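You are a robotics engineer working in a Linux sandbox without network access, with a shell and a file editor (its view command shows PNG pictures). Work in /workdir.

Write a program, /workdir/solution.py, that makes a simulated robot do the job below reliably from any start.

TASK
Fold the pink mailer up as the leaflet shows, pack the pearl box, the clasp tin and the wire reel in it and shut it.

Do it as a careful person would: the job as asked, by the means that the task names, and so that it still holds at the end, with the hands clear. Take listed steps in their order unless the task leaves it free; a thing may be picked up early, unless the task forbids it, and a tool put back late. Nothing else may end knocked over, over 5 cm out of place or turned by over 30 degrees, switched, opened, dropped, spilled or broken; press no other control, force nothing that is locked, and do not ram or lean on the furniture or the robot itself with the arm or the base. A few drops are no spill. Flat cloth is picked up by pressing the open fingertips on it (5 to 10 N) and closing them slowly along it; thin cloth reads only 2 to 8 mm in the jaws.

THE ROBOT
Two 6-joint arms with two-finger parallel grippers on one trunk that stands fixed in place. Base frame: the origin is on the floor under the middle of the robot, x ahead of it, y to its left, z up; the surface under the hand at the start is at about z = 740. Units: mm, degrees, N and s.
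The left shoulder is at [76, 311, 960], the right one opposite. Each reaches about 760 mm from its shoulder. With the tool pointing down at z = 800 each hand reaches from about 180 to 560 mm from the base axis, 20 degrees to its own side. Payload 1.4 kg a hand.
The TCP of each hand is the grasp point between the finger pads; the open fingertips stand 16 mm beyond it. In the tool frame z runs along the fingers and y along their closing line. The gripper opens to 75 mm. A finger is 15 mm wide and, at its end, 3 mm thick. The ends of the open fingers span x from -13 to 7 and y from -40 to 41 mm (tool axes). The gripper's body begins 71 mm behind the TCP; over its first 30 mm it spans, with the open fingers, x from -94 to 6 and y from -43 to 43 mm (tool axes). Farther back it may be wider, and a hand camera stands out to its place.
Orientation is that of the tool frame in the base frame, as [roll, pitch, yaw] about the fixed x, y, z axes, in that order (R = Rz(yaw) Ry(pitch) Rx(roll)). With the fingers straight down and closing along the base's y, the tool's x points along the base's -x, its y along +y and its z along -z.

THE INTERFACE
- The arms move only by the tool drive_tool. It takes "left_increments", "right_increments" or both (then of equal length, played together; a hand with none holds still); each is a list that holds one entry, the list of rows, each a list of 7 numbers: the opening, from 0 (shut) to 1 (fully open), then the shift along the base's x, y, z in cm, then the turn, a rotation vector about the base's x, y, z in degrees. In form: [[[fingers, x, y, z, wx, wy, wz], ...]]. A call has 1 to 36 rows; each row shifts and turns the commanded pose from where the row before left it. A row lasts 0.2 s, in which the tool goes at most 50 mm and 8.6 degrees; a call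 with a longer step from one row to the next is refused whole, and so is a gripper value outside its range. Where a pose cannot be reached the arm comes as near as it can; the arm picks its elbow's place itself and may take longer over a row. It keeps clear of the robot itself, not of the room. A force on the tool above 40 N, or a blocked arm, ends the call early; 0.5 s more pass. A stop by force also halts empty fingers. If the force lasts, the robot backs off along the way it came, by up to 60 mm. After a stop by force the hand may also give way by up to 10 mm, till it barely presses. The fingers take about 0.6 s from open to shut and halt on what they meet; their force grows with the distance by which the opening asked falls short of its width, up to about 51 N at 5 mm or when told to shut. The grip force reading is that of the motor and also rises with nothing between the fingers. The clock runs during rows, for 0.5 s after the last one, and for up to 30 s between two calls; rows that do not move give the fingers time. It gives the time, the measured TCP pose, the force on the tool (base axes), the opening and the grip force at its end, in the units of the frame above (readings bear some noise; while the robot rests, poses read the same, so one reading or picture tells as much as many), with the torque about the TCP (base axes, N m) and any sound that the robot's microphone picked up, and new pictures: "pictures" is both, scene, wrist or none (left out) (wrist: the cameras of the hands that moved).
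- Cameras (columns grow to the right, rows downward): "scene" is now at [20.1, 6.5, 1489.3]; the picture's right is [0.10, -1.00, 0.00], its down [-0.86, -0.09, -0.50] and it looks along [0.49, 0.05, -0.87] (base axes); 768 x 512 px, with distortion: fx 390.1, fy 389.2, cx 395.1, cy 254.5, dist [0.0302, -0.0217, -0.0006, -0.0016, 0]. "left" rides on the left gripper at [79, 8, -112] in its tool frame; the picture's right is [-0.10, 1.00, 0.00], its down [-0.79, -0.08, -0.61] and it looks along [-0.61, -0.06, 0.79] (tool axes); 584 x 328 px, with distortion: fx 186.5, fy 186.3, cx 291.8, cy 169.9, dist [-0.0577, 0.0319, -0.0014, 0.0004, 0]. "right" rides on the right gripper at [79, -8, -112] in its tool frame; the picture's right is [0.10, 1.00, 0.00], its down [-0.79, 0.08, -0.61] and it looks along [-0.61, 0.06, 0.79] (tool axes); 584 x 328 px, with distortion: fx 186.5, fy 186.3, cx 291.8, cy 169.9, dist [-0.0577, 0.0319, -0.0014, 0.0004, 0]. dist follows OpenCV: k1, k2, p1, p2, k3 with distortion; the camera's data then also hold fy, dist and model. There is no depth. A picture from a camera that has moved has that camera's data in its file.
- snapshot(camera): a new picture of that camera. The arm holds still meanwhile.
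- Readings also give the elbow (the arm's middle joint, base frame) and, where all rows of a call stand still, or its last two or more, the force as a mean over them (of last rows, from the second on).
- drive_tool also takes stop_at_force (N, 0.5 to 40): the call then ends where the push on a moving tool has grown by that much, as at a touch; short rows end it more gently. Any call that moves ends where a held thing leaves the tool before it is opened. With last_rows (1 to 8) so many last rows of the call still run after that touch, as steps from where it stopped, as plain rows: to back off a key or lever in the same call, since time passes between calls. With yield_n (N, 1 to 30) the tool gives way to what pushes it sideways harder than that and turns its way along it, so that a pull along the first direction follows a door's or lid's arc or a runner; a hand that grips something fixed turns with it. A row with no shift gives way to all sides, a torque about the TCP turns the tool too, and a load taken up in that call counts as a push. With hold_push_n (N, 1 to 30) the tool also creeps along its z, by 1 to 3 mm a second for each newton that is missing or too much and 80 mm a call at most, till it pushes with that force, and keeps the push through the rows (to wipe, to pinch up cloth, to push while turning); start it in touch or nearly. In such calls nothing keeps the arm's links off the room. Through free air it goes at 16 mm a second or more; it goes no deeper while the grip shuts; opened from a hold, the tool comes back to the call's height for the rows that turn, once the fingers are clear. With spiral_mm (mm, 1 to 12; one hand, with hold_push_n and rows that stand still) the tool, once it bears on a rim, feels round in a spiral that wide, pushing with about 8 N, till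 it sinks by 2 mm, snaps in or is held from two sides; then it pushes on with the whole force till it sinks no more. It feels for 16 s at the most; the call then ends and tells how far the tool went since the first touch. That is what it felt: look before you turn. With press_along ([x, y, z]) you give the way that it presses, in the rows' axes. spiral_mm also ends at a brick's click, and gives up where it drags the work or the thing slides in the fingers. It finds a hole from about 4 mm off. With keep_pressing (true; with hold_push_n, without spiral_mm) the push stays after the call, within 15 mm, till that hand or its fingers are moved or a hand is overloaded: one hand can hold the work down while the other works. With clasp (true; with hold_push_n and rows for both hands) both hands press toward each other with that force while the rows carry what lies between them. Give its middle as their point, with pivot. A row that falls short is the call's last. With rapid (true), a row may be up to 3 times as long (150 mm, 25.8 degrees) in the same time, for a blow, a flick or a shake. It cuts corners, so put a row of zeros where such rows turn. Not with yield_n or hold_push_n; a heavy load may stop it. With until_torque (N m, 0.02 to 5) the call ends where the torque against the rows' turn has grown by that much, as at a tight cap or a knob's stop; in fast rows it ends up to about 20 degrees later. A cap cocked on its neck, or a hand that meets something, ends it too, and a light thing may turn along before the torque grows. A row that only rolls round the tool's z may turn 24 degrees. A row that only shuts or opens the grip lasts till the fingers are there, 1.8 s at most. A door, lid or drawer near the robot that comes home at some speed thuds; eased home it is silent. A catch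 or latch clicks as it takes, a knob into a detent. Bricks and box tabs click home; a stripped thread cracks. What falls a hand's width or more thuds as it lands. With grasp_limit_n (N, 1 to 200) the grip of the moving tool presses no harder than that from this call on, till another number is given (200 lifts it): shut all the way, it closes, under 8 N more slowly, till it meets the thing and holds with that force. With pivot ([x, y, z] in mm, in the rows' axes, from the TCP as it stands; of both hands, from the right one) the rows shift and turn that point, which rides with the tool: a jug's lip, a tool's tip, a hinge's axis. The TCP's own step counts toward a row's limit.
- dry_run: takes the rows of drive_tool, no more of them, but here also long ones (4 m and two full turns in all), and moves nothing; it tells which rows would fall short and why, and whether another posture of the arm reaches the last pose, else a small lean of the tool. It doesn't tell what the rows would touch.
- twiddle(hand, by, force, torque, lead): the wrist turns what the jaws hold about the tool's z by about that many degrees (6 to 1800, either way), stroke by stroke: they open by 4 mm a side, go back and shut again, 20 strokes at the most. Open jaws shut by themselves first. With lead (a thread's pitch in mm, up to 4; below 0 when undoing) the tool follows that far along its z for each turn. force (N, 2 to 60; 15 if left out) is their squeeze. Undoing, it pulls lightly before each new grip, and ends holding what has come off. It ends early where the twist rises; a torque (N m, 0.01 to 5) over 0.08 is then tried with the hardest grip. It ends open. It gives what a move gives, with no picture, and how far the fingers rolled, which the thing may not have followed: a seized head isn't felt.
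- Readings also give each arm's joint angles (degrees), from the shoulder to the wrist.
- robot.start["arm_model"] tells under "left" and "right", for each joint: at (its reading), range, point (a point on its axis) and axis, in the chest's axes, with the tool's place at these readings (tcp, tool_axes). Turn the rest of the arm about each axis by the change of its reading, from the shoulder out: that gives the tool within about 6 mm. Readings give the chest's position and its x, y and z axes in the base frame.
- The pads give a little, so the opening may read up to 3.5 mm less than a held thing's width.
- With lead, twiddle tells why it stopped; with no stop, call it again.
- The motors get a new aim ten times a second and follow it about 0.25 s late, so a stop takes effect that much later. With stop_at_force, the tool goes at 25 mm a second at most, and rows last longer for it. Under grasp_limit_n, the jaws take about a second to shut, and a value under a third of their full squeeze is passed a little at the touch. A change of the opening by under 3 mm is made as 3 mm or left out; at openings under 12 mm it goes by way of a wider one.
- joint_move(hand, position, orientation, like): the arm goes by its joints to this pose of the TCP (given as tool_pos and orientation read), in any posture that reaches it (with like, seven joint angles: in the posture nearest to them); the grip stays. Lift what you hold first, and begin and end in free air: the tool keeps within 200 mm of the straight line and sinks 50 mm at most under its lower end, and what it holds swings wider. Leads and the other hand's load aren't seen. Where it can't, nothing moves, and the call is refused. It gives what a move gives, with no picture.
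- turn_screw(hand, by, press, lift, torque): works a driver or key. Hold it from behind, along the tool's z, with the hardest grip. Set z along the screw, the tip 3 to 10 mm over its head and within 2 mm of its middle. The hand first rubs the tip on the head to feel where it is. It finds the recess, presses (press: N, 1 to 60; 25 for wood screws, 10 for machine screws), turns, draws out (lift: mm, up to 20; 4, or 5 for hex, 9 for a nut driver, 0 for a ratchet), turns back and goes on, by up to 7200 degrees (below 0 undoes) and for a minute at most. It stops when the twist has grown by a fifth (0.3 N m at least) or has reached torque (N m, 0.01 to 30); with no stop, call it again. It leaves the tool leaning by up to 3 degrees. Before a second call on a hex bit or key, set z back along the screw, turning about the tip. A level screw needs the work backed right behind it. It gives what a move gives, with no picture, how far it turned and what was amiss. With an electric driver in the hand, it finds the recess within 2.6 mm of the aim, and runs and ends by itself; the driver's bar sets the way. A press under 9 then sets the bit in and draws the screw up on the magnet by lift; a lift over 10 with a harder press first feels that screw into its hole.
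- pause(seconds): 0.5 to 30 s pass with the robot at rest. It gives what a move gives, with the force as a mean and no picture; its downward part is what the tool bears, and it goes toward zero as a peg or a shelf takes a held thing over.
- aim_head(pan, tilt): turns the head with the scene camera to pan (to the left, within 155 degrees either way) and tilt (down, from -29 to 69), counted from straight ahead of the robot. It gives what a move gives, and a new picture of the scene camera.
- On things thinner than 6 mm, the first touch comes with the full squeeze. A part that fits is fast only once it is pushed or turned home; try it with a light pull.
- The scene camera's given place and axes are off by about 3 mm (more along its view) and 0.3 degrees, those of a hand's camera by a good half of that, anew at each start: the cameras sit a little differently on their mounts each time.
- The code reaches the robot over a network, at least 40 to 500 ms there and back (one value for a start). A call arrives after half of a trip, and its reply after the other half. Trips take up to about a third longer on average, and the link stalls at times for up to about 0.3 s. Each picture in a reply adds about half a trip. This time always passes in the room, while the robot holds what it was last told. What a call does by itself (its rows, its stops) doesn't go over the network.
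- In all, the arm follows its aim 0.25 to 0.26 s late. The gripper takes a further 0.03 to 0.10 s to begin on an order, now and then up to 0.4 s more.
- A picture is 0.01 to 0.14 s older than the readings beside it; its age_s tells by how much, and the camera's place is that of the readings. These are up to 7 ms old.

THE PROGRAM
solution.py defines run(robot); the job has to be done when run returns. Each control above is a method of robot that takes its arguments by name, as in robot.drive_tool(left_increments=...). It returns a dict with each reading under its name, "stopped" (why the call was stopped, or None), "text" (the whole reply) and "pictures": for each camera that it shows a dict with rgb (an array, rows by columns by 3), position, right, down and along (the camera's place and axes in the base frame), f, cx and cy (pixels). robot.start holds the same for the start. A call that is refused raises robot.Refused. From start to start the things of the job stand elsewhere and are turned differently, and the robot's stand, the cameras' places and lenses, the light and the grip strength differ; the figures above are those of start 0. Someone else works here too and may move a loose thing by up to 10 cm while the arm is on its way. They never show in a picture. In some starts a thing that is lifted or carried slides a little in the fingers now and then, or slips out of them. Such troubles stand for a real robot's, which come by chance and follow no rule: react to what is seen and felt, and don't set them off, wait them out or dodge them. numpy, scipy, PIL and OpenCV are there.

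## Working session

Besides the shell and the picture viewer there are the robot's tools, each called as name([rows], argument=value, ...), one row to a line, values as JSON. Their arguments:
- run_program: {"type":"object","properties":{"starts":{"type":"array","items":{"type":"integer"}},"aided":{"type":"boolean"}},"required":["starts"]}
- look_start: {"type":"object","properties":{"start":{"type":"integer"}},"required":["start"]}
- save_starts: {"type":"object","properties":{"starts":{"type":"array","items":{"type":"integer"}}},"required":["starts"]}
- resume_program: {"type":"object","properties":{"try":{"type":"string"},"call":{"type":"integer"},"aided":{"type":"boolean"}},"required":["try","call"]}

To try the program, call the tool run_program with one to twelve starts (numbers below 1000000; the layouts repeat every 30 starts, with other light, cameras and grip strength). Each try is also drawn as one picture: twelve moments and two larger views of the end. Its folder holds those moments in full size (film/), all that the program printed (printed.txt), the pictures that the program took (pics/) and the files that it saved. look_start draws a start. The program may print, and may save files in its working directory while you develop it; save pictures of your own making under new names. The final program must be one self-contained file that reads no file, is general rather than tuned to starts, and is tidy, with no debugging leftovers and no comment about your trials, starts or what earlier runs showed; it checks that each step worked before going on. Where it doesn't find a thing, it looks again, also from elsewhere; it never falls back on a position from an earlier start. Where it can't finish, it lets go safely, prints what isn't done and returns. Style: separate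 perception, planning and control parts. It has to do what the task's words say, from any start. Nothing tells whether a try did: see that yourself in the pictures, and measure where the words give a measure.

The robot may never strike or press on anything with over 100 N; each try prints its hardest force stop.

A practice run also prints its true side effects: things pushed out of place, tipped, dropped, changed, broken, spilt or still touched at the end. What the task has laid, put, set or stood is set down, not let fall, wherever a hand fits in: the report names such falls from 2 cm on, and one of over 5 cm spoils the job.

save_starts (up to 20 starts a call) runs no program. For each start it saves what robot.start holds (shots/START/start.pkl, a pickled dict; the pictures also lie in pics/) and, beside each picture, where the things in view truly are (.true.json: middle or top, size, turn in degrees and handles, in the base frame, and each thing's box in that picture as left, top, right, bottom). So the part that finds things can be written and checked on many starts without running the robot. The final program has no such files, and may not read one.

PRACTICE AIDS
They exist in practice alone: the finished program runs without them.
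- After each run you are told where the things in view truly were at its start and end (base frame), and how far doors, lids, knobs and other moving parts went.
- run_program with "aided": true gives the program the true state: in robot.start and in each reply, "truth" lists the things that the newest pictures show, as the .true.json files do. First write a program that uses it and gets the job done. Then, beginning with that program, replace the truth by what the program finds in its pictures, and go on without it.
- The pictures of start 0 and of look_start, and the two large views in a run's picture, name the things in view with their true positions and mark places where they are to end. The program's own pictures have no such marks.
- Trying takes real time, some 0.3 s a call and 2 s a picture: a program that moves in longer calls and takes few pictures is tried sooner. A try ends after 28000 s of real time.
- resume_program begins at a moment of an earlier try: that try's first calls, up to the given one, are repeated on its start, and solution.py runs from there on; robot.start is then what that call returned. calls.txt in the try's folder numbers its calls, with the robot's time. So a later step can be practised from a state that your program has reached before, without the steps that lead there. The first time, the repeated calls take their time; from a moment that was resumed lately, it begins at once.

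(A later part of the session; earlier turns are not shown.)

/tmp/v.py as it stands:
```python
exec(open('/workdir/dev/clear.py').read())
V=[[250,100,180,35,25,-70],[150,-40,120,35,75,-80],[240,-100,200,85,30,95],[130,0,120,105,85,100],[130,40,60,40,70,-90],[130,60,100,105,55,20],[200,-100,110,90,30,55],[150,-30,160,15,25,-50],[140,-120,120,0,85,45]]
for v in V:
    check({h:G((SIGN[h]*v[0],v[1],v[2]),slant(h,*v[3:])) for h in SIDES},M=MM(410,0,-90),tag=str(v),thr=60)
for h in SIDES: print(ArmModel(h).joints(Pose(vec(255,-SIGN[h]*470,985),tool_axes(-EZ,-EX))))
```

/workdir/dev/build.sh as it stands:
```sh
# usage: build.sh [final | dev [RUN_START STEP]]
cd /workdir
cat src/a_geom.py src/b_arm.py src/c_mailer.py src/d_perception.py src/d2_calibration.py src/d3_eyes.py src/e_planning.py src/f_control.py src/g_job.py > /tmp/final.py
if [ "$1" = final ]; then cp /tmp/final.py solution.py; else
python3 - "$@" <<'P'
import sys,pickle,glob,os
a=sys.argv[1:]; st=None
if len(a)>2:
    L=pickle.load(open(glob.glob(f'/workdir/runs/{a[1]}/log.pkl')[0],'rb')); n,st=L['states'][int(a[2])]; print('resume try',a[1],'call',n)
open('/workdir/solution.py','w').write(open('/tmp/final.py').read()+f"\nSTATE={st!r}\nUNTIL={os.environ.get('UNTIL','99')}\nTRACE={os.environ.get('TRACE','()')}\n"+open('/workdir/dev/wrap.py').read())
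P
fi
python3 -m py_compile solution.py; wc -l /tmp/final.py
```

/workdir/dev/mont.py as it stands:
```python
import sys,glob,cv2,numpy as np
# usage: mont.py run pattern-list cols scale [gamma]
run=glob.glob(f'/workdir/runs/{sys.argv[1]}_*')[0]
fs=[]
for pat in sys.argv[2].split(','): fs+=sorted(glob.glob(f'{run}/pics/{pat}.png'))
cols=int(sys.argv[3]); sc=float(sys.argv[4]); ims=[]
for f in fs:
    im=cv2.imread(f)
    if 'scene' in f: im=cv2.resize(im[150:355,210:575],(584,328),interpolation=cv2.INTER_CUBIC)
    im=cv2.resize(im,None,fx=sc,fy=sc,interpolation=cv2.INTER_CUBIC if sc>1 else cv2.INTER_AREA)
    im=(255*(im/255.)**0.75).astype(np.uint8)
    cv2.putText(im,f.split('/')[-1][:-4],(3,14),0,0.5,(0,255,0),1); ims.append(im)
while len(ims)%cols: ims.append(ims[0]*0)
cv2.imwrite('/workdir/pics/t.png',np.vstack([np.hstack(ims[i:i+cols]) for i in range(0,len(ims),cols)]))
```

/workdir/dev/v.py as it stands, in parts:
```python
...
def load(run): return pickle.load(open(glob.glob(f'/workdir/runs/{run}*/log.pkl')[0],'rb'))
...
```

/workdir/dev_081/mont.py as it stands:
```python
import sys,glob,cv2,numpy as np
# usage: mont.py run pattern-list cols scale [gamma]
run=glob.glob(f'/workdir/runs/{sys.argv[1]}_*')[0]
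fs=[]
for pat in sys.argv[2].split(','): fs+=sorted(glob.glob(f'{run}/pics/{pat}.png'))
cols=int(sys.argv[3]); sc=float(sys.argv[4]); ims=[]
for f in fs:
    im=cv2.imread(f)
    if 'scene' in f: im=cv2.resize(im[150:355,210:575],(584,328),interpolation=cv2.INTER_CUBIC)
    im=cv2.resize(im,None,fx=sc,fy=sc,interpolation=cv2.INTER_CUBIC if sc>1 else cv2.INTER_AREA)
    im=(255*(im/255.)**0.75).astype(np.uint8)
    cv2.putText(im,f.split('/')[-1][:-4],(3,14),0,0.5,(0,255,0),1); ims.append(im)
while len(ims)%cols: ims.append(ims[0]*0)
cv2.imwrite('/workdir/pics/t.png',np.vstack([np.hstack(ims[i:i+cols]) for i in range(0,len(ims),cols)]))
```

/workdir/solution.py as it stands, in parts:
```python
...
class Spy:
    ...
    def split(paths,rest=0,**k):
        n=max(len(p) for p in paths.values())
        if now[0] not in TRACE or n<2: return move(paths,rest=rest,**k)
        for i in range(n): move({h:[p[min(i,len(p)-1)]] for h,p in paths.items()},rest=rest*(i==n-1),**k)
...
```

run_program(starts=[0,8,3], aided=true)

```text
start 0: the program ran to its end; ended at 624 s after 277 calls; force stops 1, the hardest at 40 N; side effects: none; picture: runs/100_start0/film.png
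truly, at the start (base frame, mm): pink mailer middle [439.0, -56.0, 741.0], turned -143.0 degrees; pearl box middle [451.0, 373.0, 748.0], turned -125.0 degrees; pink mailer inside top [441.0, -59.0, 743.0], turned -143.0 degrees; clasp tin middle [552.0, 259.0, 748.0], turned -92.0 degrees; wire reel middle [483.0, -372.0, 748.0], turned -82.0 degrees; pink mailer right outer wall middle [335.0, -135.0, 741.0], turned to -0.0 degrees (shut 90.0, open 0.0); pink mailer right front ear middle [291.0, -60.0, 741.0], turned to -0.0 degrees (shut 90.0, open 0.0); pink mailer right wall top middle [308.0, -156.0, 741.0], turned to -0.0 degrees (shut 90.0, open 0.0); pink mailer right inner wall middle [281.0, -177.0, 741.0], turned to -0.0 degrees (shut 90.0, open 0.0); pink mailer right back ear middle [396.0, -198.0, 741.0], turned to 0.0 degrees (shut 90.0, open 0.0); pink mailer front wall middle [385.0, 13.0, 741.0], turned to 0.0 degrees (shut 90.0, open 0.0); pink mailer back wall middle [492.0, -126.0, 741.0], turned to -0.0 degrees (shut 90.0, open 0.0); pink mailer right lid wing middle [457.0, -262.0, 741.0], turned to 0.0 degrees (shut 90.0, open 0.0); pink mailer lid middle [545.0, -195.0, 741.0], turned to -0.0 degrees (shut 90.0, open 0.0); pink mailer left front ear middle [481.0, 86.0, 741.0], turned to -0.0 degrees (shut 90.0, open 0.0); pink mailer left outer wall middle [542.0, 23.0, 741.0], turned to -0.0 degrees (shut 90.0, open 0.0)
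truly, at the end (base frame, mm): pink mailer middle [443.0, 24.0, 741.0], turned -75.0 degrees; pearl box middle [444.0, 435.0, 748.0], turned -160.0 degrees; pink mailer inside top [447.0, 25.0, 743.0], turned -75.0 degrees; clasp tin middle [560.0, 415.0, 748.0], turned -73.0 degrees; wire reel middle [476.0, -439.0, 748.0], turned -91.0 degrees; pink mailer left lid wing middle [523.0, 159.0, 846.0], turned to 0.1 degrees (shut 90.0, open 0.0); pink mailer left inner wall middle [393.0, 215.0, 753.0], turned to 19.5 degrees (shut 90.0, open 0.0); pink mailer left wall top middle [401.0, 183.0, 742.0], turned to 0.1 degrees (shut 90.0, open 0.0); pink mailer left back ear middle [481.0, 158.0, 768.0], turned to -0.9 degrees (shut 90.0, open 0.0); pink mailer left outer wall middle [410.0, 150.0, 742.0], turned to 0.7 degrees (shut 90.0, open 0.0); pink mailer right front ear middle [390.0, -114.0, 748.0], turned to 0.0 degrees (shut 90.0, open 0.0); pink mailer left front ear middle [329.0, 118.0, 748.0], turned to 0.0 degrees (shut 90.0, open 0.0); pink mailer right inner wall middle [493.0, -167.0, 752.0], turned to 19.6 degrees (shut 90.0, open 0.0); pink mailer right wall top middle [484.0, -136.0, 742.0], turned to -0.0 degrees (shut 90.0, open 0.0); pink mailer lid middle [550.0, 52.0, 846.0], turned to -1.8 degrees (shut 90.0, open 0.0); pink mailer right outer wall middle [476.0, -102.0, 742.0], turned to 0.0 degrees (shut 90.0, open 0.0)
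truly, parts that move: pink mailer right outer wall turns from 90 (shut) to 0 (open) degrees: -0 at the start, -0.2 to 0.5 on the way, 0 at the end; pink mailer right front ear turns from 90 (shut) to 0 (open) degrees: -0 at the start, -0 to 0.1 on the way, 0 at the end; pink mailer right wall top turns from 90 (shut) to 0 (open) degrees: -0 at the start, -0.3 to 0.7 on the way, -0 at the end; pink mailer right inner wall turns from 90 (shut) to 0 (open) degrees: -0 at the start, -0 to 43.4 on the way, 19.6 at the end; pink mailer right back ear turns from 90 (shut) to 0 (open) degrees: 0 at the start, -14.6 to 3.5 on the way, -1.4 at the end; pink mailer front wall turns from 90 (shut) to 0 (open) degrees: 0 at the start, 0 to 13.4 on the way, 12.7 at the end; pink mailer back wall turns from 90 (shut) to 0 (open) degrees: -0 at the start, -0.1 to 142 on the way, 63.4 at the end; pink mailer right lid wing turns from 90 (shut) to 0 (open) degrees: 0 at the start, -15.3 to 70.4 on the way, 40.3 at the end
 ! 85 pinch_up stopped in row 12 (right hand): the force on the tool passed its limit at 40 N (the readings are from after th
 setback 85 pinch_up stopped in row 12 (right hand): the force on the tool passed
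 redo 218 back wall does not stay up BW 34/38 lid 4/0 LBE -0/0 RBE 2/-1 RLW 2/-3
 redo 247 back wall does not stay up BW 84/83 lid -3/-1 LBE -3/-1 RBE 1/1 RLW -1/-2
 redo 277 back wall does not stay up BW 63/63 lid -1/-2 LBE -1/-1 RBE -0/-1 RLW 41/40
 redo 277 back wall does not stay up BW 63/63 lid -1/-2 LBE -1/-1 RBE -0/-1 RLW 41/40
FAILED step 4 277 Failure('the back wall does not stay up')
calls 277 t 623 cpu 32

start 8: the program ran to its end; ended at 1048 s after 491 calls; force stops 0; side effects: none; picture: runs/100_start8/film.png
truly, at the start (base frame, mm): pink mailer middle [394.0, -21.0, 741.0], turned -88.0 degrees; pearl box middle [666.0, 266.0, 748.0], turned 91.0 degrees; pink mailer inside top [398.0, -21.0, 743.0], turned -88.0 degrees; clasp tin middle [423.0, 296.0, 748.0], turned 148.0 degrees; wire reel middle [491.0, -398.0, 748.0], turned 29.0 degrees; pink mailer right wall top middle [400.0, -186.0, 741.0], turned to 0.0 degrees (shut 90.0, open 0.0); pink mailer right outer wall middle [399.0, -151.0, 741.0], turned to -0.0 degrees (shut 90.0, open 0.0); pink mailer right front ear middle [312.0, -144.0, 741.0], turned to -0.0 degrees (shut 90.0, open 0.0); pink mailer right inner wall middle [402.0, -220.0, 741.0], turned to 0.0 degrees (shut 90.0, open 0.0); pink mailer left front ear middle [303.0, 95.0, 741.0], turned to -0.0 degrees (shut 90.0, open 0.0); pink mailer left outer wall middle [389.0, 109.0, 741.0], turned to -0.0 degrees (shut 90.0, open 0.0); pink mailer left wall top middle [387.0, 144.0, 741.0], turned to 0.0 degrees (shut 90.0, open 0.0); pink mailer right back ear middle [485.0, -138.0, 741.0], turned to 0.0 degrees (shut 90.0, open 0.0); pink mailer left inner wall middle [386.0, 178.0, 741.0],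 turned to 0.0 degrees (shut 90.0, open 0.0); pink mailer front wall middle [306.0, -25.0, 741.0], turned to 0.0 degrees (shut 90.0, open 0.0); pink mailer left back ear middle [476.0, 102.0, 741.0], turned to 0.0 degrees (shut 90.0, open 0.0)
truly, at the end (base frame, mm): pink mailer middle [465.0, -4.0, 741.0], turned -83.0 degrees; pearl box middle [603.0, 396.0, 748.0], turned 14.0 degrees; pink mailer inside top [468.0, -4.0, 743.0], turned -83.0 degrees; clasp tin middle [421.0, 436.0, 748.0], turned 169.0 degrees; wire reel middle [532.0, -414.0, 748.0], turned 24.0 degrees; pink mailer left lid wing middle [529.0, 116.0, 857.0], turned to 0.1 degrees (shut 90.0, open 0.0); pink mailer left inner wall middle [439.0, 190.0, 756.0], turned to 26.6 degrees (shut 90.0, open 0.0); pink mailer right front ear middle [395.0, -134.0, 749.0], turned to 0.0 degrees (shut 90.0, open 0.0); pink mailer right inner wall middle [490.0, -199.0, 754.0], turned to 23.4 degrees (shut 90.0, open 0.0); pink mailer left wall top middle [443.0, 159.0, 742.0], turned to 0.4 degrees (shut 90.0, open 0.0); pink mailer right lid wing middle [559.0, -103.0, 857.0], turned to -2.8 degrees (shut 90.0, open 0.0); pink mailer right wall top middle [486.0, -168.0, 742.0], turned to 0.3 degrees (shut 90.0, open 0.0); pink mailer left front ear middle [364.0, 104.0, 749.0], turned to 0.1 degrees (shut 90.0, open 0.0); pink mailer left outer wall middle [448.0, 125.0, 742.0], turned to 0.1 degrees (shut 90.0, open 0.0); pink mailer left back ear middle [511.0, 123.0, 771.0], turned to -0.8 degrees (shut 90.0, open 0.0); pink mailer right outer wall middle [481.0, -133.0, 742.0], turned to 0.0 degrees (shut 90.0, open 0.0)
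truly, parts that move: pink mailer right wall top turns from 90 (shut) to 0 (open) degrees: 0 at the start, -1.4 to 1.2 on the way, 0.3 at the end; pink mailer right outer wall turns from 90 (shut) to 0 (open) degrees: -0 at the start, -0.1 to 0.5 on the way, 0 at the end; pink mailer right front ear turns from 90 (shut) to 0 (open) degrees: -0 at the start, -0 to -0 on the way, 0 at the end; pink mailer right inner wall turns from 90 (shut) to 0 (open) degrees: 0 at the start, 0 to 50.1 on the way, 23.4 at the end; pink mailer left front ear turns from 90 (shut) to 0 (open) degrees: -0 at the start, -0.1 to 0.2 on the way, 0.1 at the end; pink mailer left outer wall turns from 90 (shut) to 0 (open) degrees: -0 at the start, -0.1 to 0.3 on the way, 0.1 at the end; pink mailer left wall top turns from 90 (shut) to 0 (open) degrees: 0 at the start, -0.4 to 1 on the way, 0.4 at the end; pink mailer right back ear turns from 90 (shut) to 0 (open) degrees: 0 at the start, -14.5 to 4.9 on the way, -0.8 at the end
 setback 13 pick the item has been moved
 redo 96 front wall stays flat FW -0/0
 redo 134 left inner wall stays flat LIW 12/12
 redo 170 right inner wall stays flat RIW 10/11
 redo 310 back wall does not stay up BW 82/81 lid -1/-1 LBE -2/-1 RBE 0/-1 RLW -3/-5
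 redo 336 back wall does not stay up BW 83/82 lid -3/-1 LBE -3/-1 RBE -2/-1 RLW -2/-3
 redo 363 back wall does not stay up BW 83/83 lid -0/-1 LBE -2/-1 RBE -0/-1 RLW -0/-3
 redo 363 back wall does not stay up BW 83/83 lid -0/-1 LBE -2/-1 RBE -0/-1 RLW -0/-3
 setback 374 lift_front_wall the card does not give way
 redo 383 front wall does not rise FW 14/14 BW 79/80 lid 1/-0
 setback 405 lift_front_wall the card does not give way
 redo 414 front wall does not rise FW 14/14 BW 80/79 lid -1/0
 setback 441 lift_front_wall the card does not give way
 redo 450 front wall does not rise FW 16/14 BW 79/79 lid 0/0
 setback 482 lift_front_wall the card does not give way
 redo 491 front wall does not rise FW 14/14 BW 77/78 lid 3/0
 redo 491 front wall does not rise FW 14/14 BW 77/78 lid 3/0
FAILED step 5 491 Failure('the front wall does not rise')
calls 491 t 1047 cpu 39

start 3: the program ran to its end; ended at 864 s after 407 calls; force stops 0; side effects: none; picture: runs/100_start3/film.png
truly, at the start (base frame, mm): pink mailer middle [360.0, 81.0, 741.0], turned -101.0 degrees; pearl box middle [483.0, 364.0, 748.0], turned 34.0 degrees; pink mailer inside top [364.0, 81.0, 743.0], turned -101.0 degrees; clasp tin middle [375.0, 389.0, 748.0], turned -152.0 degrees; wire reel middle [511.0, -336.0, 748.0], turned -61.0 degrees; pink mailer right front ear middle [253.0, -21.0, 741.0], turned to -0.0 degrees (shut 90.0, open 0.0); pink mailer right outer wall middle [336.0, -46.0, 741.0], turned to -0.0 degrees (shut 90.0, open 0.0); pink mailer right wall top middle [330.0, -81.0, 741.0], turned to 0.0 degrees (shut 90.0, open 0.0); pink mailer right inner wall middle [323.0, -114.0, 741.0], turned to 0.0 degrees (shut 90.0, open 0.0); pink mailer front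 wall middle [274.0, 97.0, 741.0], turned to 0.0 degrees (shut 90.0, open 0.0); pink mailer left front ear middle [297.0, 215.0, 741.0], turned to -0.0 degrees (shut 90.0, open 0.0); pink mailer right back ear middle [423.0, -52.0, 741.0], turned to 0.0 degrees (shut 90.0, open 0.0); pink mailer left wall top middle [390.0, 243.0, 741.0], turned to 0.0 degrees (shut 90.0, open 0.0); pink mailer left outer wall middle [384.0, 209.0, 741.0], turned to -0.0 degrees (shut 90.0, open 0.0); pink mailer left inner wall middle [396.0, 277.0, 741.0], turned to 0.0 degrees (shut 90.0, open 0.0); pink mailer back wall middle [446.0, 65.0, 741.0], turned to -0.0 degrees (shut 90.0, open 0.0)
truly, at the end (base frame, mm): pink mailer middle [451.0, -2.0, 741.0], turned -88.0 degrees; pearl box middle [480.0, 442.0, 748.0], turned 18.0 degrees; pink mailer inside top [455.0, -2.0, 743.0], turned -88.0 degrees; clasp tin middle [337.0, 449.0, 748.0], turned -147.0 degrees; wire reel middle [549.0, -415.0, 748.0], turned -74.0 degrees; pink mailer left lid wing middle [529.0, 111.0, 857.0], turned to 0.1 degrees (shut 90.0, open 0.0); pink mailer right lid wing middle [535.0, -110.0, 857.0], turned to 2.4 degrees (shut 90.0, open 0.0); pink mailer left inner wall middle [445.0, 196.0, 752.0], turned to 19.1 degrees (shut 90.0, open 0.0); pink mailer right inner wall middle [457.0, -199.0, 751.0], turned to 18.5 degrees (shut 90.0, open 0.0); pink mailer right front ear middle [371.0, -124.0, 753.0], turned to -0.0 degrees (shut 90.0, open 0.0); pink mailer left front ear middle [363.0, 116.0, 753.0], turned to 0.0 degrees (shut 90.0, open 0.0); pink mailer left wall top middle [446.0, 163.0, 742.0], turned to 0.1 degrees (shut 90.0, open 0.0); pink mailer right wall top middle [456.0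, -167.0, 742.0], turned to 0.1 degrees (shut 90.0, open 0.0); pink mailer right outer wall middle [455.0, -132.0, 742.0], turned to 0.0 degrees (shut 90.0, open 0.0); pink mailer left outer wall middle [447.0, 128.0, 742.0], turned to 0.1 degrees (shut 90.0, open 0.0); pink mailer left back ear middle [511.0, 120.0, 771.0], turned to -1.0 degrees (shut 90.0, open 0.0)
truly, parts that move: pink mailer right front ear turns from 90 (shut) to 0 (open) degrees: -0 at the start, -0 to -0 on the way, -0 at the end; pink mailer right outer wall turns from 90 (shut) to 0 (open) degrees: -0 at the start, -0.1 to 0.9 on the way, 0 at the end; pink mailer right wall top turns from 90 (shut) to 0 (open) degrees: 0 at the start, -0.2 to 2.7 on the way, 0.1 at the end; pink mailer right inner wall turns from 90 (shut) to 0 (open) degrees: 0 at the start, -0.1 to 41.8 on the way, 18.5 at the end; pink mailer front wall turns from 90 (shut) to 0 (open) degrees: 0 at the start, 0 to 44.5 on the way, 21.7 at the end; pink mailer left front ear turns from 90 (shut) to 0 (open) degrees: -0 at the start, -0 to 0.1 on the way, 0 at the end; pink mailer right back ear turns from 90 (shut) to 0 (open) degrees: 0 at the start, -14.4 to 3.1 on the way, 0.9 at the end; pink mailer left wall top turns from 90 (shut) to 0 (open) degrees: 0 at the start, -0.4 to 1.7 on the way, 0.1 at the end
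 setback 30 check_grip the item is not in the jaws
 redo 90 front wall stays flat FW 1/2
 redo 245 back wall does not stay up BW 42/44 lid 2/-0 LBE -1/0 RBE -1/-1 RLW -1/-2
 ! 276 tip_back_wall the left forearm leant on something, up to 4 N
 redo 285 back wall does not stay up BW 82/83 lid -0/-1 LBE -2/-1 RBE -0/0 RLW -1/-1
 redo 307 back wall does not stay up BW 82/83 lid -1/-1 LBE -3/-1 RBE -0/1 RLW 2/2
 redo 307 back wall does not stay up BW 82/83 lid -1/-1 LBE -3/-1 RBE -0/1 RLW 2/2
 setback 320 lift_front_wall the card does not give way
 redo 329 front wall does not rise FW 23/22 BW 81/80 lid -1/-1
 setback 343 lift_front_wall the card does not give way
 redo 352 front wall does not rise FW 22/22 BW 80/79 lid -2/-1
 setback 364 lift_front_wall the card does not give way
 redo 373 front wall does not rise FW 22/22 BW 79/78 lid -1/0
 setback 398 lift_front_wall the card does not give way
 redo 407 front wall does not rise FW 22/22 BW 79/78 lid -2/0
 redo 407 front wall does not rise FW 22/22 BW 79/78 lid -2/0
FAILED step 5 407 Failure('the front wall does not rise')
calls 407 t 862 cpu 40
```

```bash
cd /workdir && python3 dev/v.py 100_start0 180 277 r BW,lid,RLW | grep -v "drag\|finish\|slide\|hold_down" | cut -c1-130; grep -n "fold_back\|slide" runs/100_start0/verbose.txt | tail -12
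```

```text
190 tip_back_ r[198 -45 187] e[-2 0 -3] F[0 0 -1] g0
197 tip_back_ r[162 95 47] e[-3 1 -3] F[0 2 -1] g0
198 tip_back_ r[75 102 35] e[5 3 0] F[-3 0 -1] g0
199 tip_back_ r[66 98 31] e[-4 -1 -4] F[0 -1 0] g0
200 tip_back_ r[67 97 32] e[-3 -2 -4] F[1 -1 0] g0
201 tip_back_ r[69 95 32] e[-1 -4 -3] F[0 0 0] g0
202 tip_back_ r[65 29 48] e[-5 -16 -9] F[0 -4 0] g0
203 tip_back_ r[70 40 50] e[0 -6 -7] F[0 4 0] g0
204 tip_back_ r[71 47 56] e[1 1 -1] F[1 0 0] g0
205 tip_back_ r[70 47 61] e[0 2 4] F[-1 -1 0] g0
206 tip_back_ r[80 -8 6] e[10 -15 -26] F[-2 5 -6] g0
207 tip_back_ r[78 -6 9] e[8 -14 -24] F[-1 3 0] g0
208 tip_back_ r[67 9 36] e[-3 2 3] F[0 -2 1] g0
209 tip_back_ r[68 10 37] e[-2 2 4] F[2 -7 1] g0
210 tip_back_ r[69 9 36] e[-1 1 3] F[1 0 0] g0
211 tip_back_ r[168 76 67] e[-2 1 -1] F[2 6 -2] g0
228 tip_back_ r[162 104 30] e[-3 0 -2] F[1 3 -2] g0
229 tip_back_ r[73 111 13] e[3 2 -4] F[-1 -2 1] g0
230 tip_back_ r[70 108 13] e[0 0 -3] F[-1 1 1] g0
231 tip_back_ r[68 107 15] e[-2 -1 -2] F[-1 -2 2] g0
232 tip_back_ r[68 107 14] e[-2 -1 -2] F[-1 -1 1] g0
233 tip_back_ r[68 41 50] e[-2 -5 -7] F[0 4 -2] g0
234 tip_back_ r[68 39 56] e[-2 -6 -1] F[0 -5 0] g0
235 tip_back_ r[69 45 58] e[-1 -1 1] F[1 3 -3] g0
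236 tip_back_ r[68 38 27] e[-2 31 -6] F[1 -8 -9] g0
237 tip_back_ r[67 26 35] e[-3 19 3] F[-2 -7 -9] g0
238 tip_back_ r[67 25 35] e[-3 18 2] F[0 -8 -8] g0
239 tip_back_ r[165 62 36] e[-5 -13 -32] F[0 0 -1] g0
254 tip_back_ r[161 62 52] e[-4 -11 -14] F[-2 -3 2] g0
255 tip_back_ r[165 65 57] e[0 -8 -10] F[0 -1 0] g0
256 tip_back_ r[166 67 55] e[1 -6 -11] F[1 0 -1] g0
257 tip_back_ r[67 81 65] e[-3 2 13] F[1 2 -1] g0
258 tip_back_ r[70 81 56] e[0 3 4] F[3 6 -4] g0
259 tip_back_ r[69 82 56] e[-1 4 5] F[1 -4 -3] g0
260 tip_back_ r[70 79 55] e[0 1 4] F[1 -3 -4] g0
261 tip_back_ r[74 37 50] e[4 -8 -7] F[-1 7 0] g0
262 tip_back_ r[74 40 49] e[4 -6 -8] F[-1 4 2] g0
263 tip_back_ r[72 44 52] e[2 -1 -5] F[-2 -5 4] g0
264 tip_back_ r[71 44 55] e[1 -1 -2] F[-2 -6 5] g0
265 tip_back_ r[96 1 8] e[26 -6 -25] F[-2 -4 -2] g0
266 tip_back_ r[93 1 9] e[23 -7 -24] F[-6 -1 0] g0
267 tip_back_ r[67 -2 22] e[-3 -10 -11] F[-5 0 2] g0
268 tip_back_ r[65 1 29] e[-5 -7 -4] F[-3 -2 3] g0
269 tip_back_ r[65 1 29] e[-5 -7 -4] F[-2 -1 2] g0
270 tip_back_ r[172 59 35] e[2 -16 -33] F[1 -2 2] g0
5:60 slide [409.  -5.] -102 d[-4.  1.] 0 t0
6:67 slide [399.   4.] -91 d[-4.  2.] 1 t0
14:122 slide [409. -69.] -118 d[-2.  2.] 1 t0
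15:131 slide [406. -83.] -126 d[-3.  3.] 0 t0
17:170 fold_back_wall [408. -84.] -126 d[-2.  2.] -0 t0 BW 56/55 lid 0/1 RLW 4/3
18:179 slide [441. -26.] -99 d[-1.  2.] 0 t0
19:189 slide [438.  -0.] -91 d[-2.  3.] 0 t0
20:218 fold_back_wall [438.   4.] -88 d[-3.  3.] 0 t0 BW 34/38 lid 4/0 LBE -0/0 RBE 2/-1 RLW 2/-3?
21:247 fold_back_wall [439.   4.] -88 d[-2.  2.] -0 t0 BW 84/83 lid -3/-1 LBE -3/-1 RBE 1/1? RLW -1/-2
22:277 fold_back_wall [440.  26.] -75 d[-3.  2.] -0 t0 BW 63/63 lid -1/-2 LBE -1/-1 RBE -0/-1? RLW 41/40?
```

```bash
cd /workdir && python3 dev/v.py 100_start3 225 325 lr BW,FW | grep "tip_back\|lift_fro" | cut -c1-150
```

```text
225 tip_back_ l[0 -12 5] e[0 2 2] F[-1 1 -14] g0 r[88 110 40] e[18 12 5] F[-5 -2 0] g0
226 tip_back_ l[-2 -13 5] e[-2 1 2] F[2 3 -19] g0 r[54 96 40] e[-16 -3 4] F[1 -1 -1] g0
227 tip_back_ l[-2 -13 5] e[-2 1 2] F[2 2 -16] g0 r[64 90 35] e[-6 -9 0] F[0 -4 1] g0
228 tip_back_ l[-2 -13 5] e[-2 1 2] F[2 1 -16] g0 r[68 95 32] e[-2 -4 -3] F[-1 0 0] g0
229 tip_back_ l[-2 -13 5] e[-2 1 2] F[1 1 -16] g0 r[71 25 47] e[1 -20 -10] F[1 1 0] g0
230 tip_back_ l[-2 -13 5] e[-2 1 2] F[1 1 -16] g0 r[69 43 55] e[-1 -2 -2] F[0 4 0] g0
231 tip_back_ l[-2 -13 5] e[-2 1 2] F[1 1 -16] g0 r[68 47 61] e[-2 2 4] F[0 4 0] g0
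232 tip_back_ l[-2 -13 5] e[-2 1 2] F[2 2 -15] g0 r[70 47 60] e[0 1 3] F[0 0 0] g0
233 tip_back_ l[-2 -13 5] e[-2 1 2] F[1 1 -16] g0 r[85 -13 5] e[15 -20 -27] F[-1 5 -4] g0
234 tip_back_ l[-2 -13 5] e[-2 1 2] F[1 3 -16] g0 r[72 0 22] e[2 -7 -11] F[2 -7 2] g0
235 tip_back_ l[-2 -13 5] e[-2 1 2] F[2 2 -15] g0 r[69 6 30] e[-1 -2 -2] F[-1 4 1] g0
236 tip_back_ l[-2 -13 5] e[-2 1 2] F[1 1 -16] g0 r[69 8 33] e[-1 0 0] F[0 8 -1] g0
237 tip_back_ l[-2 -13 5] e[-2 1 2] F[1 1 -16] g0 r[69 9 34] e[-1 2 1] F[0 1 -1] g0
238 tip_back_ l[-2 -13 5] e[-2 1 2] F[2 0 -15] g0 r[168 58 36] e[-2 -17 -32] F[-1 -4 1] g0
256 tip_back_ l[-203 -51 192] e[-1 2 2] F[1 -3 -1] g0 r[197 -48 192] e[-1 1 2] F[-1 -3 -1] g0
265 tip_back_ l[1 -14 5] e[1 0 2] F[0 0 -16] g0 r[165 100 41] e[0 -1 3] F[1 4 -2] g0
266 tip_back_ l[1 -14 5] e[1 0 2] F[0 1 -16] g0 r[163 100 38] e[-2 -1 0] F[2 6 -2] g0
267 tip_back_ l[1 -14 5] e[1 0 2] F[-1 1 -16] g0 r[71 108 24] e[1 2 1] F[0 2 -1] g0
268 tip_back_ l[1 -14 5] e[1 0 2] F[1 2 -15] g0 r[70 108 23] e[0 2 -1] F[-1 0 -1] g0
269 tip_back_ l[1 -14 5] e[1 0 2] F[2 1 -16] g0 r[70 105 20] e[0 -1 -3] F[0 -3 0] g0
270 tip_back_ l[1 -14 5] e[1 0 2] F[1 0 -17] g0 r[70 104 19] e[0 -2 -4] F[0 0 0] g0
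271 tip_back_ l[0 -14 5] e[0 0 2] F[1 -1 -14] g0 r[70 39 48] e[0 -7 -9] F[0 4 -2] g0
272 tip_back_ l[0 -14 5] e[0 0 2] F[0 1 -15] g0 r[70 39 52] e[0 -6 -5] F[0 0 -1] g0
273 tip_back_ l[0 -14 5] e[0 0 2] F[1 0 -16] g0 r[69 43 57] e[-1 -3 0] F[1 2 0] g0
274 tip_back_ l[0 -14 5] e[0 0 2] F[0 1 -16] g0 r[69 46 61] e[-1 0 4] F[1 -1 0] g0
275 tip_back_ l[0 -14 5] e[0 0 2] F[2 0 -16] g0 r[68 34 28] e[-2 27 -4] F[0 -10 -9] g0
276 tip_back_ l[0 -14 5] e[0 0 2] F[1 0 -15] g0 r[69 28 32] e[-1 21 -1] F[0 -6 -8] g0
277 tip_back_ l[0 -14 5] e[0 0 2] F[1 0 -16] g0 r[69 28 32] e[-1 21 -1] F[-1 -8 -9] g0
278 tip_back_ l[0 -14 5] e[0 0 2] F[1 1 -15] g0 r[170 76 67] e[0 1 -1] F[2 4 -1] g0
291 tip_back_ l[3 -13 5] e[3 1 2] F[1 2 -17] g0 r[165 75 63] e[0 -1 -2] F[0 5 -1] g0
292 tip_back_ l[3 -13 5] e[3 1 2] F[0 2 -15] g0 r[69 80 47] e[-1 0 -4] F[0 2 -1] g0
293 tip_back_ l[3 -13 5] e[3 1 2] F[1 2 -16] g0 r[70 81 49] e[0 0 -2] F[0 -1 1] g0
294 tip_back_ l[3 -13 5] e[3 1 2] F[1 2 -17] g0 r[69 43 55] e[-1 -2 -2] F[0 0 0] g0
295 tip_back_ l[3 -13 5] e[3 1 2] F[2 2 -15] g0 r[70 43 55] e[0 -2 -2] F[0 -3 1] g0
296 tip_back_ l[3 -13 5] e[3 1 2] F[1 1 -16] g0 r[70 44 58] e[0 -1 1] F[0 1 0] g0
297 tip_back_ l[3 -13 5] e[3 1 2] F[0 1 -16] g0 r[67 33 28] e[-3 26 -5] F[0 -8 -9] g0
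298 tip_back_ l[3 -13 5] e[3 1 2] F[2 2 -16] g0 r[67 30 30] e[-3 22 -2] F[1 -9 -8] g0
299 tip_back_ l[3 -14 5] e[3 0 2] F[1 1 -17] g0 r[68 29 30] e[-2 22 -2] F[1 -9 -8] g0
300 tip_back_ l[3 -14 5] e[3 0 2] F[1 2 -16] g0 r[173 74 64] e[3 -1 -4] F[2 8 -3] g0
313 lift_fron l[-77 24 5] e[1 -1 2] F[1 1 -16] g0 r[-32 -135 76] e[0 0 -2] F[0 -1 -1] g0
314 lift_fron l[-77 24 5] e[1 -1 2] F[1 1 -16] g0 r[-33 -134 6] e[-1 0 -2] F[1 0 -2] g0
315 lift_fron l[-77 24 5] e[1 -1 2] F[2 0 -18] g0 r[-30 -136 5] e[2 -1 -3] F[0 0 1] g0
316 lift_fron l[-77 24 5] e[1 -1 2] F[1 2 -17] g0 r[-30 -136 5] e[2 -1 -3] F[-2 1 0] g0
317 lift_fron l[-77 24 5] e[1 -1 2] F[2 0 -17] g0 r[-32 -134 8] e[0 0 0] F[-2 0 -1] g0
318 lift_fron l[-76 24 5] e[2 -1 2] F[1 -1 -12] g0 r[-32 -112 26] e[0 -3 -2] F[-1 4 1] g0
319 lift_fron l[-76 24 5] e[2 -1 2] F[2 0 -14] g0 r[-32 -109 30] e[0 -14 -9] F[-2 8 -1] g0
320 lift_fron l[-77 27 5] e[1 2 2] F[1 -3 -9] g0 r[-31 -103 32] e[1 -24 -15] F[-4 9 -2] g0
```

```bash
cd /workdir && sed -n '/^def on_front_edge/,/^def under_front/p;/def lift_front_wall/,/def tip_front/p' runs/095_start0/solution.py; for r in 095_start0 095_start8 095_start3; do python3 dev/v.py $r 205 300 r FW | grep "lift_fro" | cut -c1-100 | head -12;  grep fold_front runs/$r/verbose.txt; done; python3 - <<'P'
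import pickle
L=pickle.load(open('/workdir/runs/100_start0/log.pkl','rb'))['log']
import numpy as np
np.set_printoptions(precision=1,suppress=True)
for e in L:
    if 235<=e['n']<=242 and 'right_joint angles' in e['r']: print(e['n'],e['r']['right_joint angles'],e['aim']['right'],[x for x in e['r']['text'].split('\n') if not x.startswith(('left','right_','chest','head','time'))])
P
```

```text
def on_front_edge(angle, rest, press=0.0):
    """The finger's flank on the edge of the front wall, which clings to it as it goes up."""
    wall = panel_pose("front wall", {"front wall": angle})
    tip = wall.apply(vec(-32, -HALF_DEPTH - WALL, -1.5)) + vec(0, -4.5, -7)
    force = press * EY + wall.R[:, 2] * crease_moment("front wall", angle, rest) / WALL
    return Goal(Pose(tip, slant(RIGHT, 70, 60, -20)), 0, force - 0.25 * force[1] * EX, -7 * EZ)


def under_front_wall(angle, rest):
    def lift_front_wall(self, top=78):
        """Raises the front wall by its edge, far enough for a fingertip to get under it."""
        self.bring_to(WORK_PLACE)
        self.hold_down(FRONT_HOLD)
        rest = self.angles["front wall"]
        start = on_front_edge(max(12, rest - 5), rest).shifted(y=-14)
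        self.hands.approach(RIGHT, [start.shifted(z=70), start], 1.5)
        self.hands.push([on_front_edge(angle, rest, 2.5) for angle in np.linspace(rest, top, 7)], speed=50)
        self.robot.pause(seconds=3)
        end = on_front_edge(top - 20, rest)
        self.hands.push([end, end.shifted(0, -22, -4), end.shifted(20, -25, 60)], speed=80)
        self.finish(RIGHT)

    def tip_front_wall(self, top=148):
216 lift_fron r[-31 -136 80] e[1 -1 -1] F[-2 0 0] g0
217 lift_fron r[-30 -136 11] e[2 -1 -1] F[-2 2 -2] g0
218 lift_fron r[-33 -136 10] e[-1 0 -2] F[-1 0 -1] g0
219 lift_fron r[-33 -136 10] e[-1 0 -2] F[0 -1 1] g0
220 lift_fron r[-29 -137 10] e[3 -2 -2] F[-1 -1 1] g0
221 lift_fron r[-37 -107 38] e[-5 3 3] F[0 3 2] g0
222 lift_fron r[-51 -58 71] e[-19 36 23] F[-1 1 0] g0
238 lift_fron r[-31 -137 80] e[1 -1 -1] F[-1 0 -1] g0
239 lift_fron r[-33 -138 11] e[-1 -3 0] F[-1 0 0] g0
240 lift_fron r[-32 -136 10] e[0 -1 -1] F[-1 0 -1] g0
241 lift_fron r[-31 -134 10] e[1 1 -1] F[0 1 0] g0
242 lift_fron r[-31 -136 9] e[1 0 -2] F[1 1 0] g0
231 fold_front_wall [440.  -1.] -90 d[-3.  1.] 1 t0 FW 22/21 BW 81/80 lid -2/-1
254 fold_front_wall [445.  -4.] -88 d[-3.  2.] 0 t0 FW 48/47 BW 80/79 lid -2/-1
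278 fold_front_wall [454.  -8.] -83 d[-2.  2.] 1 t0 FW 85/84 LFE -6/-6 RFE -5/-6 BW 79/78 lid -2/-1
236 lift_fron r[-33 -137 75] e[-1 0 -1] F[-1 0 -1] g0
237 lift_fron r[-34 -140 7] e[-2 -3 1] F[0 0 -1] g0
238 lift_fron r[-31 -137 3] e[1 0 -3] F[0 1 -1] g0
239 lift_fron r[-30 -136 4] e[2 1 -3] F[2 -1 3] g0
240 lift_fron r[-31 -137 5] e[1 0 -1] F[2 -1 1] g0
241 lift_fron r[-35 -110 30] e[-3 4 1] F[-2 4 2] g0
242 lift_fron r[-34 -100 44] e[-2 -3 -2] F[-1 7 -2] g0
243 lift_fron r[-50 -31 86] e[-18 44 30] F[-1 1 0] g0
258 lift_fron r[-32 -136 76] e[0 1 0] F[0 0 0] g0
259 lift_fron r[-33 -137 7] e[-1 0 1] F[-2 2 -1] g0
260 lift_fron r[-36 -109 32] e[-4 4 2] F[1 1 4] g0
261 lift_fron r[-42 -72 58] e[-10 25 11] F[1 0 0] g0
252 fold_front_wall [445.   1.] -87 d[-3.  1.] 0 t0 FW 14/15 BW 84/84 lid 1/0
270 fold_front_wall [454.  -2.] -82 d[-3.  2.] 0 t0 FW 15/16 BW 82/83 lid 1/0
297 fold_front_wall [450.  -2.] -86 d[-3.  0.] 1 t0 FW 49/48 BW 81/82 lid 1/1
319 fold_front_wall [452.  -2.] -86 d[-2.  1.] -0 t0 FW 87/87 LFE -12/-13 RFE -12/-13 BW 81/82 lid 2/0
244 lift_fron r[-33 -136 77] e[-1 1 1] F[-1 0 -2] g0
245 lift_fron r[-35 -136 6] e[-3 1 0] F[-2 0 -1] g0
246 lift_fron r[-31 -138 4] e[1 -1 -3] F[1 -3 1] g0
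247 lift_fron r[-30 -138 4] e[2 -1 -2] F[1 0 1] g0
248 lift_fron r[-31 -138 5] e[1 -1 -1] F[1 -1 1] g0
249 lift_fron r[-35 -110 31] e[-3 3 1] F[0 5 2] g0
250 lift_fron r[-32 -99 44] e[0 -2 -2] F[-1 4 3] g0
251 lift_fron r[-49 -36 83] e[-17 40 28] F[-1 0 0] g0
266 lift_fron r[-32 -136 76] e[0 0 -2] F[-1 2 -1] g0
267 lift_fron r[-31 -137 7] e[1 -1 -1] F[-1 1 -2] g0
268 lift_fron r[-32 -138 7] e[0 -1 -1] F[0 0 0] g0
269 lift_fron r[-32 -137 7] e[0 -1 -1] F[0 0 0] g0
260 fold_front_wall [444.   1.] -86 d[ 0. -0.] 0 t0 FW 19/18 BW 82/83 lid 1/0
281 fold_front_wall [450.  -2.] -83 d[1. 0.] -0 t0 FW 19/19 BW 82/82 lid -0/-1
309 fold_front_wall [454.  -4.] -83 d[1. 0.] 0 t0 FW 19/19 BW 81/81 lid 0/-1
336 fold_front_wall [452.  -2.] -85 d[1. 1.] -0 t0 FW 20/19 BW 80/81 lid 1/0
235 [10.0, 78.3, 0.0, 39.8, 67.5, 28.3, -4.6] [ 9.8 77.9 41.1 68.7 29.3 -4.8] ["right joints allow a turn about the tool's z of: [120.0, -110.0]", 'stops so far: 1, the hardest at 40 N']
236 [16.8, 72.6, 0.0, 43.8, 65.2, 52.9, -10.7] [ 17.8  74.7  48.1  70.8  57.  -11.8] ["right joints allow a turn about the tool's z of: [130.0, -110.0]", 'stops so far: 1, the hardest at 40 N']
237 [16.9, 71.2, 0.0, 45.6, 67.2, 51.6, -10.7] [ 18.   74.1  49.9  74.8  56.1 -11.6] ["right joints allow a turn about the tool's z of: [130.0, -110.0]", 'stops so far: 1, the hardest at 40 N']
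238 [16.9, 71.2, 0.0, 45.7, 67.2, 51.7, -10.7] [ 18.   74.1  49.9  74.8  56.1 -11.6] ['stops so far: 1, the hardest at 40 N']
239 [-2.5, 93.8, 0.0, 17.8, 87.5, 23.7, -18.4] [ -3.   92.6  21.8  86.3  24.2 -19. ] ["right joints allow a turn about the tool's z of: [140.0, -100.0]", 'stops so far: 1, the hardest at 40 N']
240 [1.9, 6.5, 0.0, 111.9, 47.7, 48.8, -67.6] [  1.6   5.9 111.8  47.9  48.7 -68.3] ["right joints allow a turn about the tool's z of: [200.0, -50.0]", 'stops so far: 1, the hardest at 40 N']
241 [1.9, 6.5, 0.0, 111.9, 47.7, 48.8, -67.6] [  1.6   5.9 111.8  47.9  48.7 -68.3] ['stops so far: 1, the hardest at 40 N']
242 [1.9, 6.5, 0.0, 112.0, 47.7, 48.8, -67.6] [  1.6   5.9 111.8  47.9  48.7 -68.3] ['stops so far: 1, the hardest at 40 N']
```

```bash
cd /workdir && TRACE='(5,"right")' UNTIL=5 sh dev/build.sh dev 100_start3 5
```

```text
resume try 100_start3 call 307
2173 /tmp/final.py
```

resume_program(try="100_start3", call=307, aided=true)

```text
start 3: the program ran to its end; ended at 751 s after 88 calls; force stops 0; side effects: none; picture: runs/101_start3/film.png
truly, at the start (base frame, mm): pink mailer middle [360.0, 81.0, 741.0], turned -101.0 degrees; pearl box middle [483.0, 364.0, 748.0], turned 34.0 degrees; pink mailer inside top [364.0, 81.0, 743.0], turned -101.0 degrees; clasp tin middle [375.0, 389.0, 748.0], turned -152.0 degrees; wire reel middle [511.0, -336.0, 748.0], turned -61.0 degrees; pink mailer right front ear middle [253.0, -21.0, 741.0], turned to -0.0 degrees (shut 90.0, open 0.0); pink mailer right outer wall middle [336.0, -46.0, 741.0], turned to -0.0 degrees (shut 90.0, open 0.0); pink mailer right wall top middle [330.0, -81.0, 741.0], turned to 0.0 degrees (shut 90.0, open 0.0); pink mailer right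 inner wall middle [323.0, -114.0, 741.0], turned to 0.0 degrees (shut 90.0, open 0.0); pink mailer front wall middle [274.0, 97.0, 741.0], turned to 0.0 degrees (shut 90.0, open 0.0); pink mailer left front ear middle [297.0, 215.0, 741.0], turned to -0.0 degrees (shut 90.0, open 0.0); pink mailer right back ear middle [423.0, -52.0, 741.0], turned to 0.0 degrees (shut 90.0, open 0.0); pink mailer left wall top middle [390.0, 243.0, 741.0], turned to 0.0 degrees (shut 90.0, open 0.0); pink mailer left outer wall middle [384.0, 209.0, 741.0], turned to -0.0 degrees (shut 90.0, open 0.0); pink mailer left inner wall middle [396.0, 277.0, 741.0], turned to 0.0 degrees (shut 90.0, open 0.0); pink mailer back wall middle [446.0, 65.0, 741.0], turned to -0.0 degrees (shut 90.0, open 0.0)
truly, at the end (base frame, mm): pink mailer middle [446.0, -4.0, 741.0], turned -90.0 degrees; pearl box middle [480.0, 442.0, 748.0], turned 18.0 degrees; pink mailer inside top [450.0, -4.0, 743.0], turned -90.0 degrees; clasp tin middle [337.0, 449.0, 748.0], turned -147.0 degrees; wire reel middle [549.0, -415.0, 748.0], turned -74.0 degrees; pink mailer right lid wing middle [521.0, -114.0, 858.0], turned to 2.5 degrees (shut 90.0, open 0.0); pink mailer left lid wing middle [522.0, 106.0, 858.0], turned to 0.1 degrees (shut 90.0, open 0.0); pink mailer right inner wall middle [446.0, -201.0, 751.0], turned to 18.6 degrees (shut 90.0, open 0.0); pink mailer left inner wall middle [447.0, 193.0, 752.0], turned to 19.1 degrees (shut 90.0, open 0.0); pink mailer right front ear middle [361.0, -124.0, 753.0], turned to -0.0 degrees (shut 90.0, open 0.0); pink mailer right wall top middle [446.0, -169.0, 742.0], turned to 0.1 degrees (shut 90.0, open 0.0); pink mailer left front ear middle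 [362.0, 116.0, 753.0], turned to 0.0 degrees (shut 90.0, open 0.0); pink mailer left wall top middle [447.0, 161.0, 742.0], turned to 0.1 degrees (shut 90.0, open 0.0); pink mailer right outer wall middle [446.0, -134.0, 742.0], turned to 0.0 degrees (shut 90.0, open 0.0); pink mailer right back ear middle [507.0, -124.0, 771.0], turned to 1.0 degrees (shut 90.0, open 0.0); pink mailer left outer wall middle [446.0, 126.0, 742.0], turned to 0.1 degrees (shut 90.0, open 0.0)
truly, parts that move: pink mailer right front ear turns from 90 (shut) to 0 (open) degrees: -0 at the start, -0 to -0 on the way, -0 at the end; pink mailer right outer wall turns from 90 (shut) to 0 (open) degrees: -0 at the start, -0.1 to 0.9 on the way, 0 at the end; pink mailer right wall top turns from 90 (shut) to 0 (open) degrees: 0 at the start, -0.2 to 2.7 on the way, 0.1 at the end; pink mailer right inner wall turns from 90 (shut) to 0 (open) degrees: 0 at the start, -0.1 to 41.8 on the way, 18.6 at the end; pink mailer front wall turns from 90 (shut) to 0 (open) degrees: 0 at the start, 0 to 44.5 on the way, 21.7 at the end; pink mailer left front ear turns from 90 (shut) to 0 (open) degrees: -0 at the start, -0 to 0.1 on the way, 0 at the end; pink mailer right back ear turns from 90 (shut) to 0 (open) degrees: 0 at the start, -14.4 to 3.1 on the way, 1 at the end; pink mailer left wall top turns from 90 (shut) to 0 (open) degrees: 0 at the start, -0.4 to 1.7 on the way, 0.1 at the end
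 setback 362 lift_front_wall the card does not give way
 redo 395 front wall does not rise FW 23/22 BW 81/81 lid -1/-1
 redo 395 front wall does not rise FW 23/22 BW 81/81 lid -1/-1
FAILED step 5 395 Failure('the front wall does not rise')
calls 395 t 750 cpu 3
```

```bash
cd /workdir && python3 dev/v.py 101 300 400 r FW,BW | grep lift_fr | cut -c1-120; ls runs/101_start3/pics/*right.png | sed 's/.*\///' | tr '\n' ' '
```

```text
327 lift_fron r[-33 -134 76] e[-1 1 -2] F[1 -1 0] g0 => [441, -3] -91 t0 BW83 FW16
330 lift_fron r[-34 -134 7] e[-2 0 -1] F[0 -1 -1] g0 => [441, -3] -91 t0 BW83 FW16
333 lift_fron r[-30 -135 5] e[2 0 -3] F[0 0 0] g0 => [441, -3] -91 t0 BW83 FW16
336 lift_fron r[-30 -135 5] e[2 -1 -2] F[1 0 0] g0 => [441, -3] -91 t0 BW83 FW16
339 lift_fron r[-31 -135 7] e[1 0 -1] F[0 1 0] g0 => [441, -3] -91 t0 BW83 FW16
342 lift_fron r[-35 -115 14] e[-3 2 1] F[-2 3 -1] g0 => [441, -3] -91 t0 BW82 FW16
345 lift_fron r[-35 -113 21] e[-3 0 0] F[-1 3 2] g0 => [441, -3] -91 t0 BW82 FW22
348 lift_fron r[-35 -110 26] e[-3 -2 -2] F[0 5 -2] g0 => [441, -3] -91 t0 BW82 FW29
351 lift_fron r[-35 -108 30] e[-3 -6 -4] F[1 3 3] g0 => [441, -3] -91 t0 BW82 FW32
354 lift_fron r[-35 -105 34] e[-3 -10 -5] F[-2 6 0] g0 => [441, -3] -91 t0 BW82 FW37
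357 lift_fron r[-34 -106 33] e[-2 -19 -11] F[-3 9 -2] g0 => [442, -3] -91 t0 BW82 FW36
360 lift_fron r[-33 -101 35] e[-1 -23 -12] F[-3 9 -2] g0 => [446, -3] -90 t0 BW81 FW39
354_right.png 357_right.png 361_right.png 364_right.png 367_right.png 370_right.png 373_right.png 376_right.png 379_right.png 382_right.png 385_right.png 388_right.png 391_right.png 394_right.png 397_right.png 400_right.png 403_right.png 406_right.png 409_right.png 412_right.png 415_right.png 418_right.png 421_right.png 424_right.png 427_right.png 430_right.png 433_right.png 436_right.png 439_right.png 442_right.png 
```

```bash
cd /workdir && python3 dev/mont.py 101 '3[89][0-9]_right,40[0-9]_right' 3 0.9
```

```text
(no output)
```

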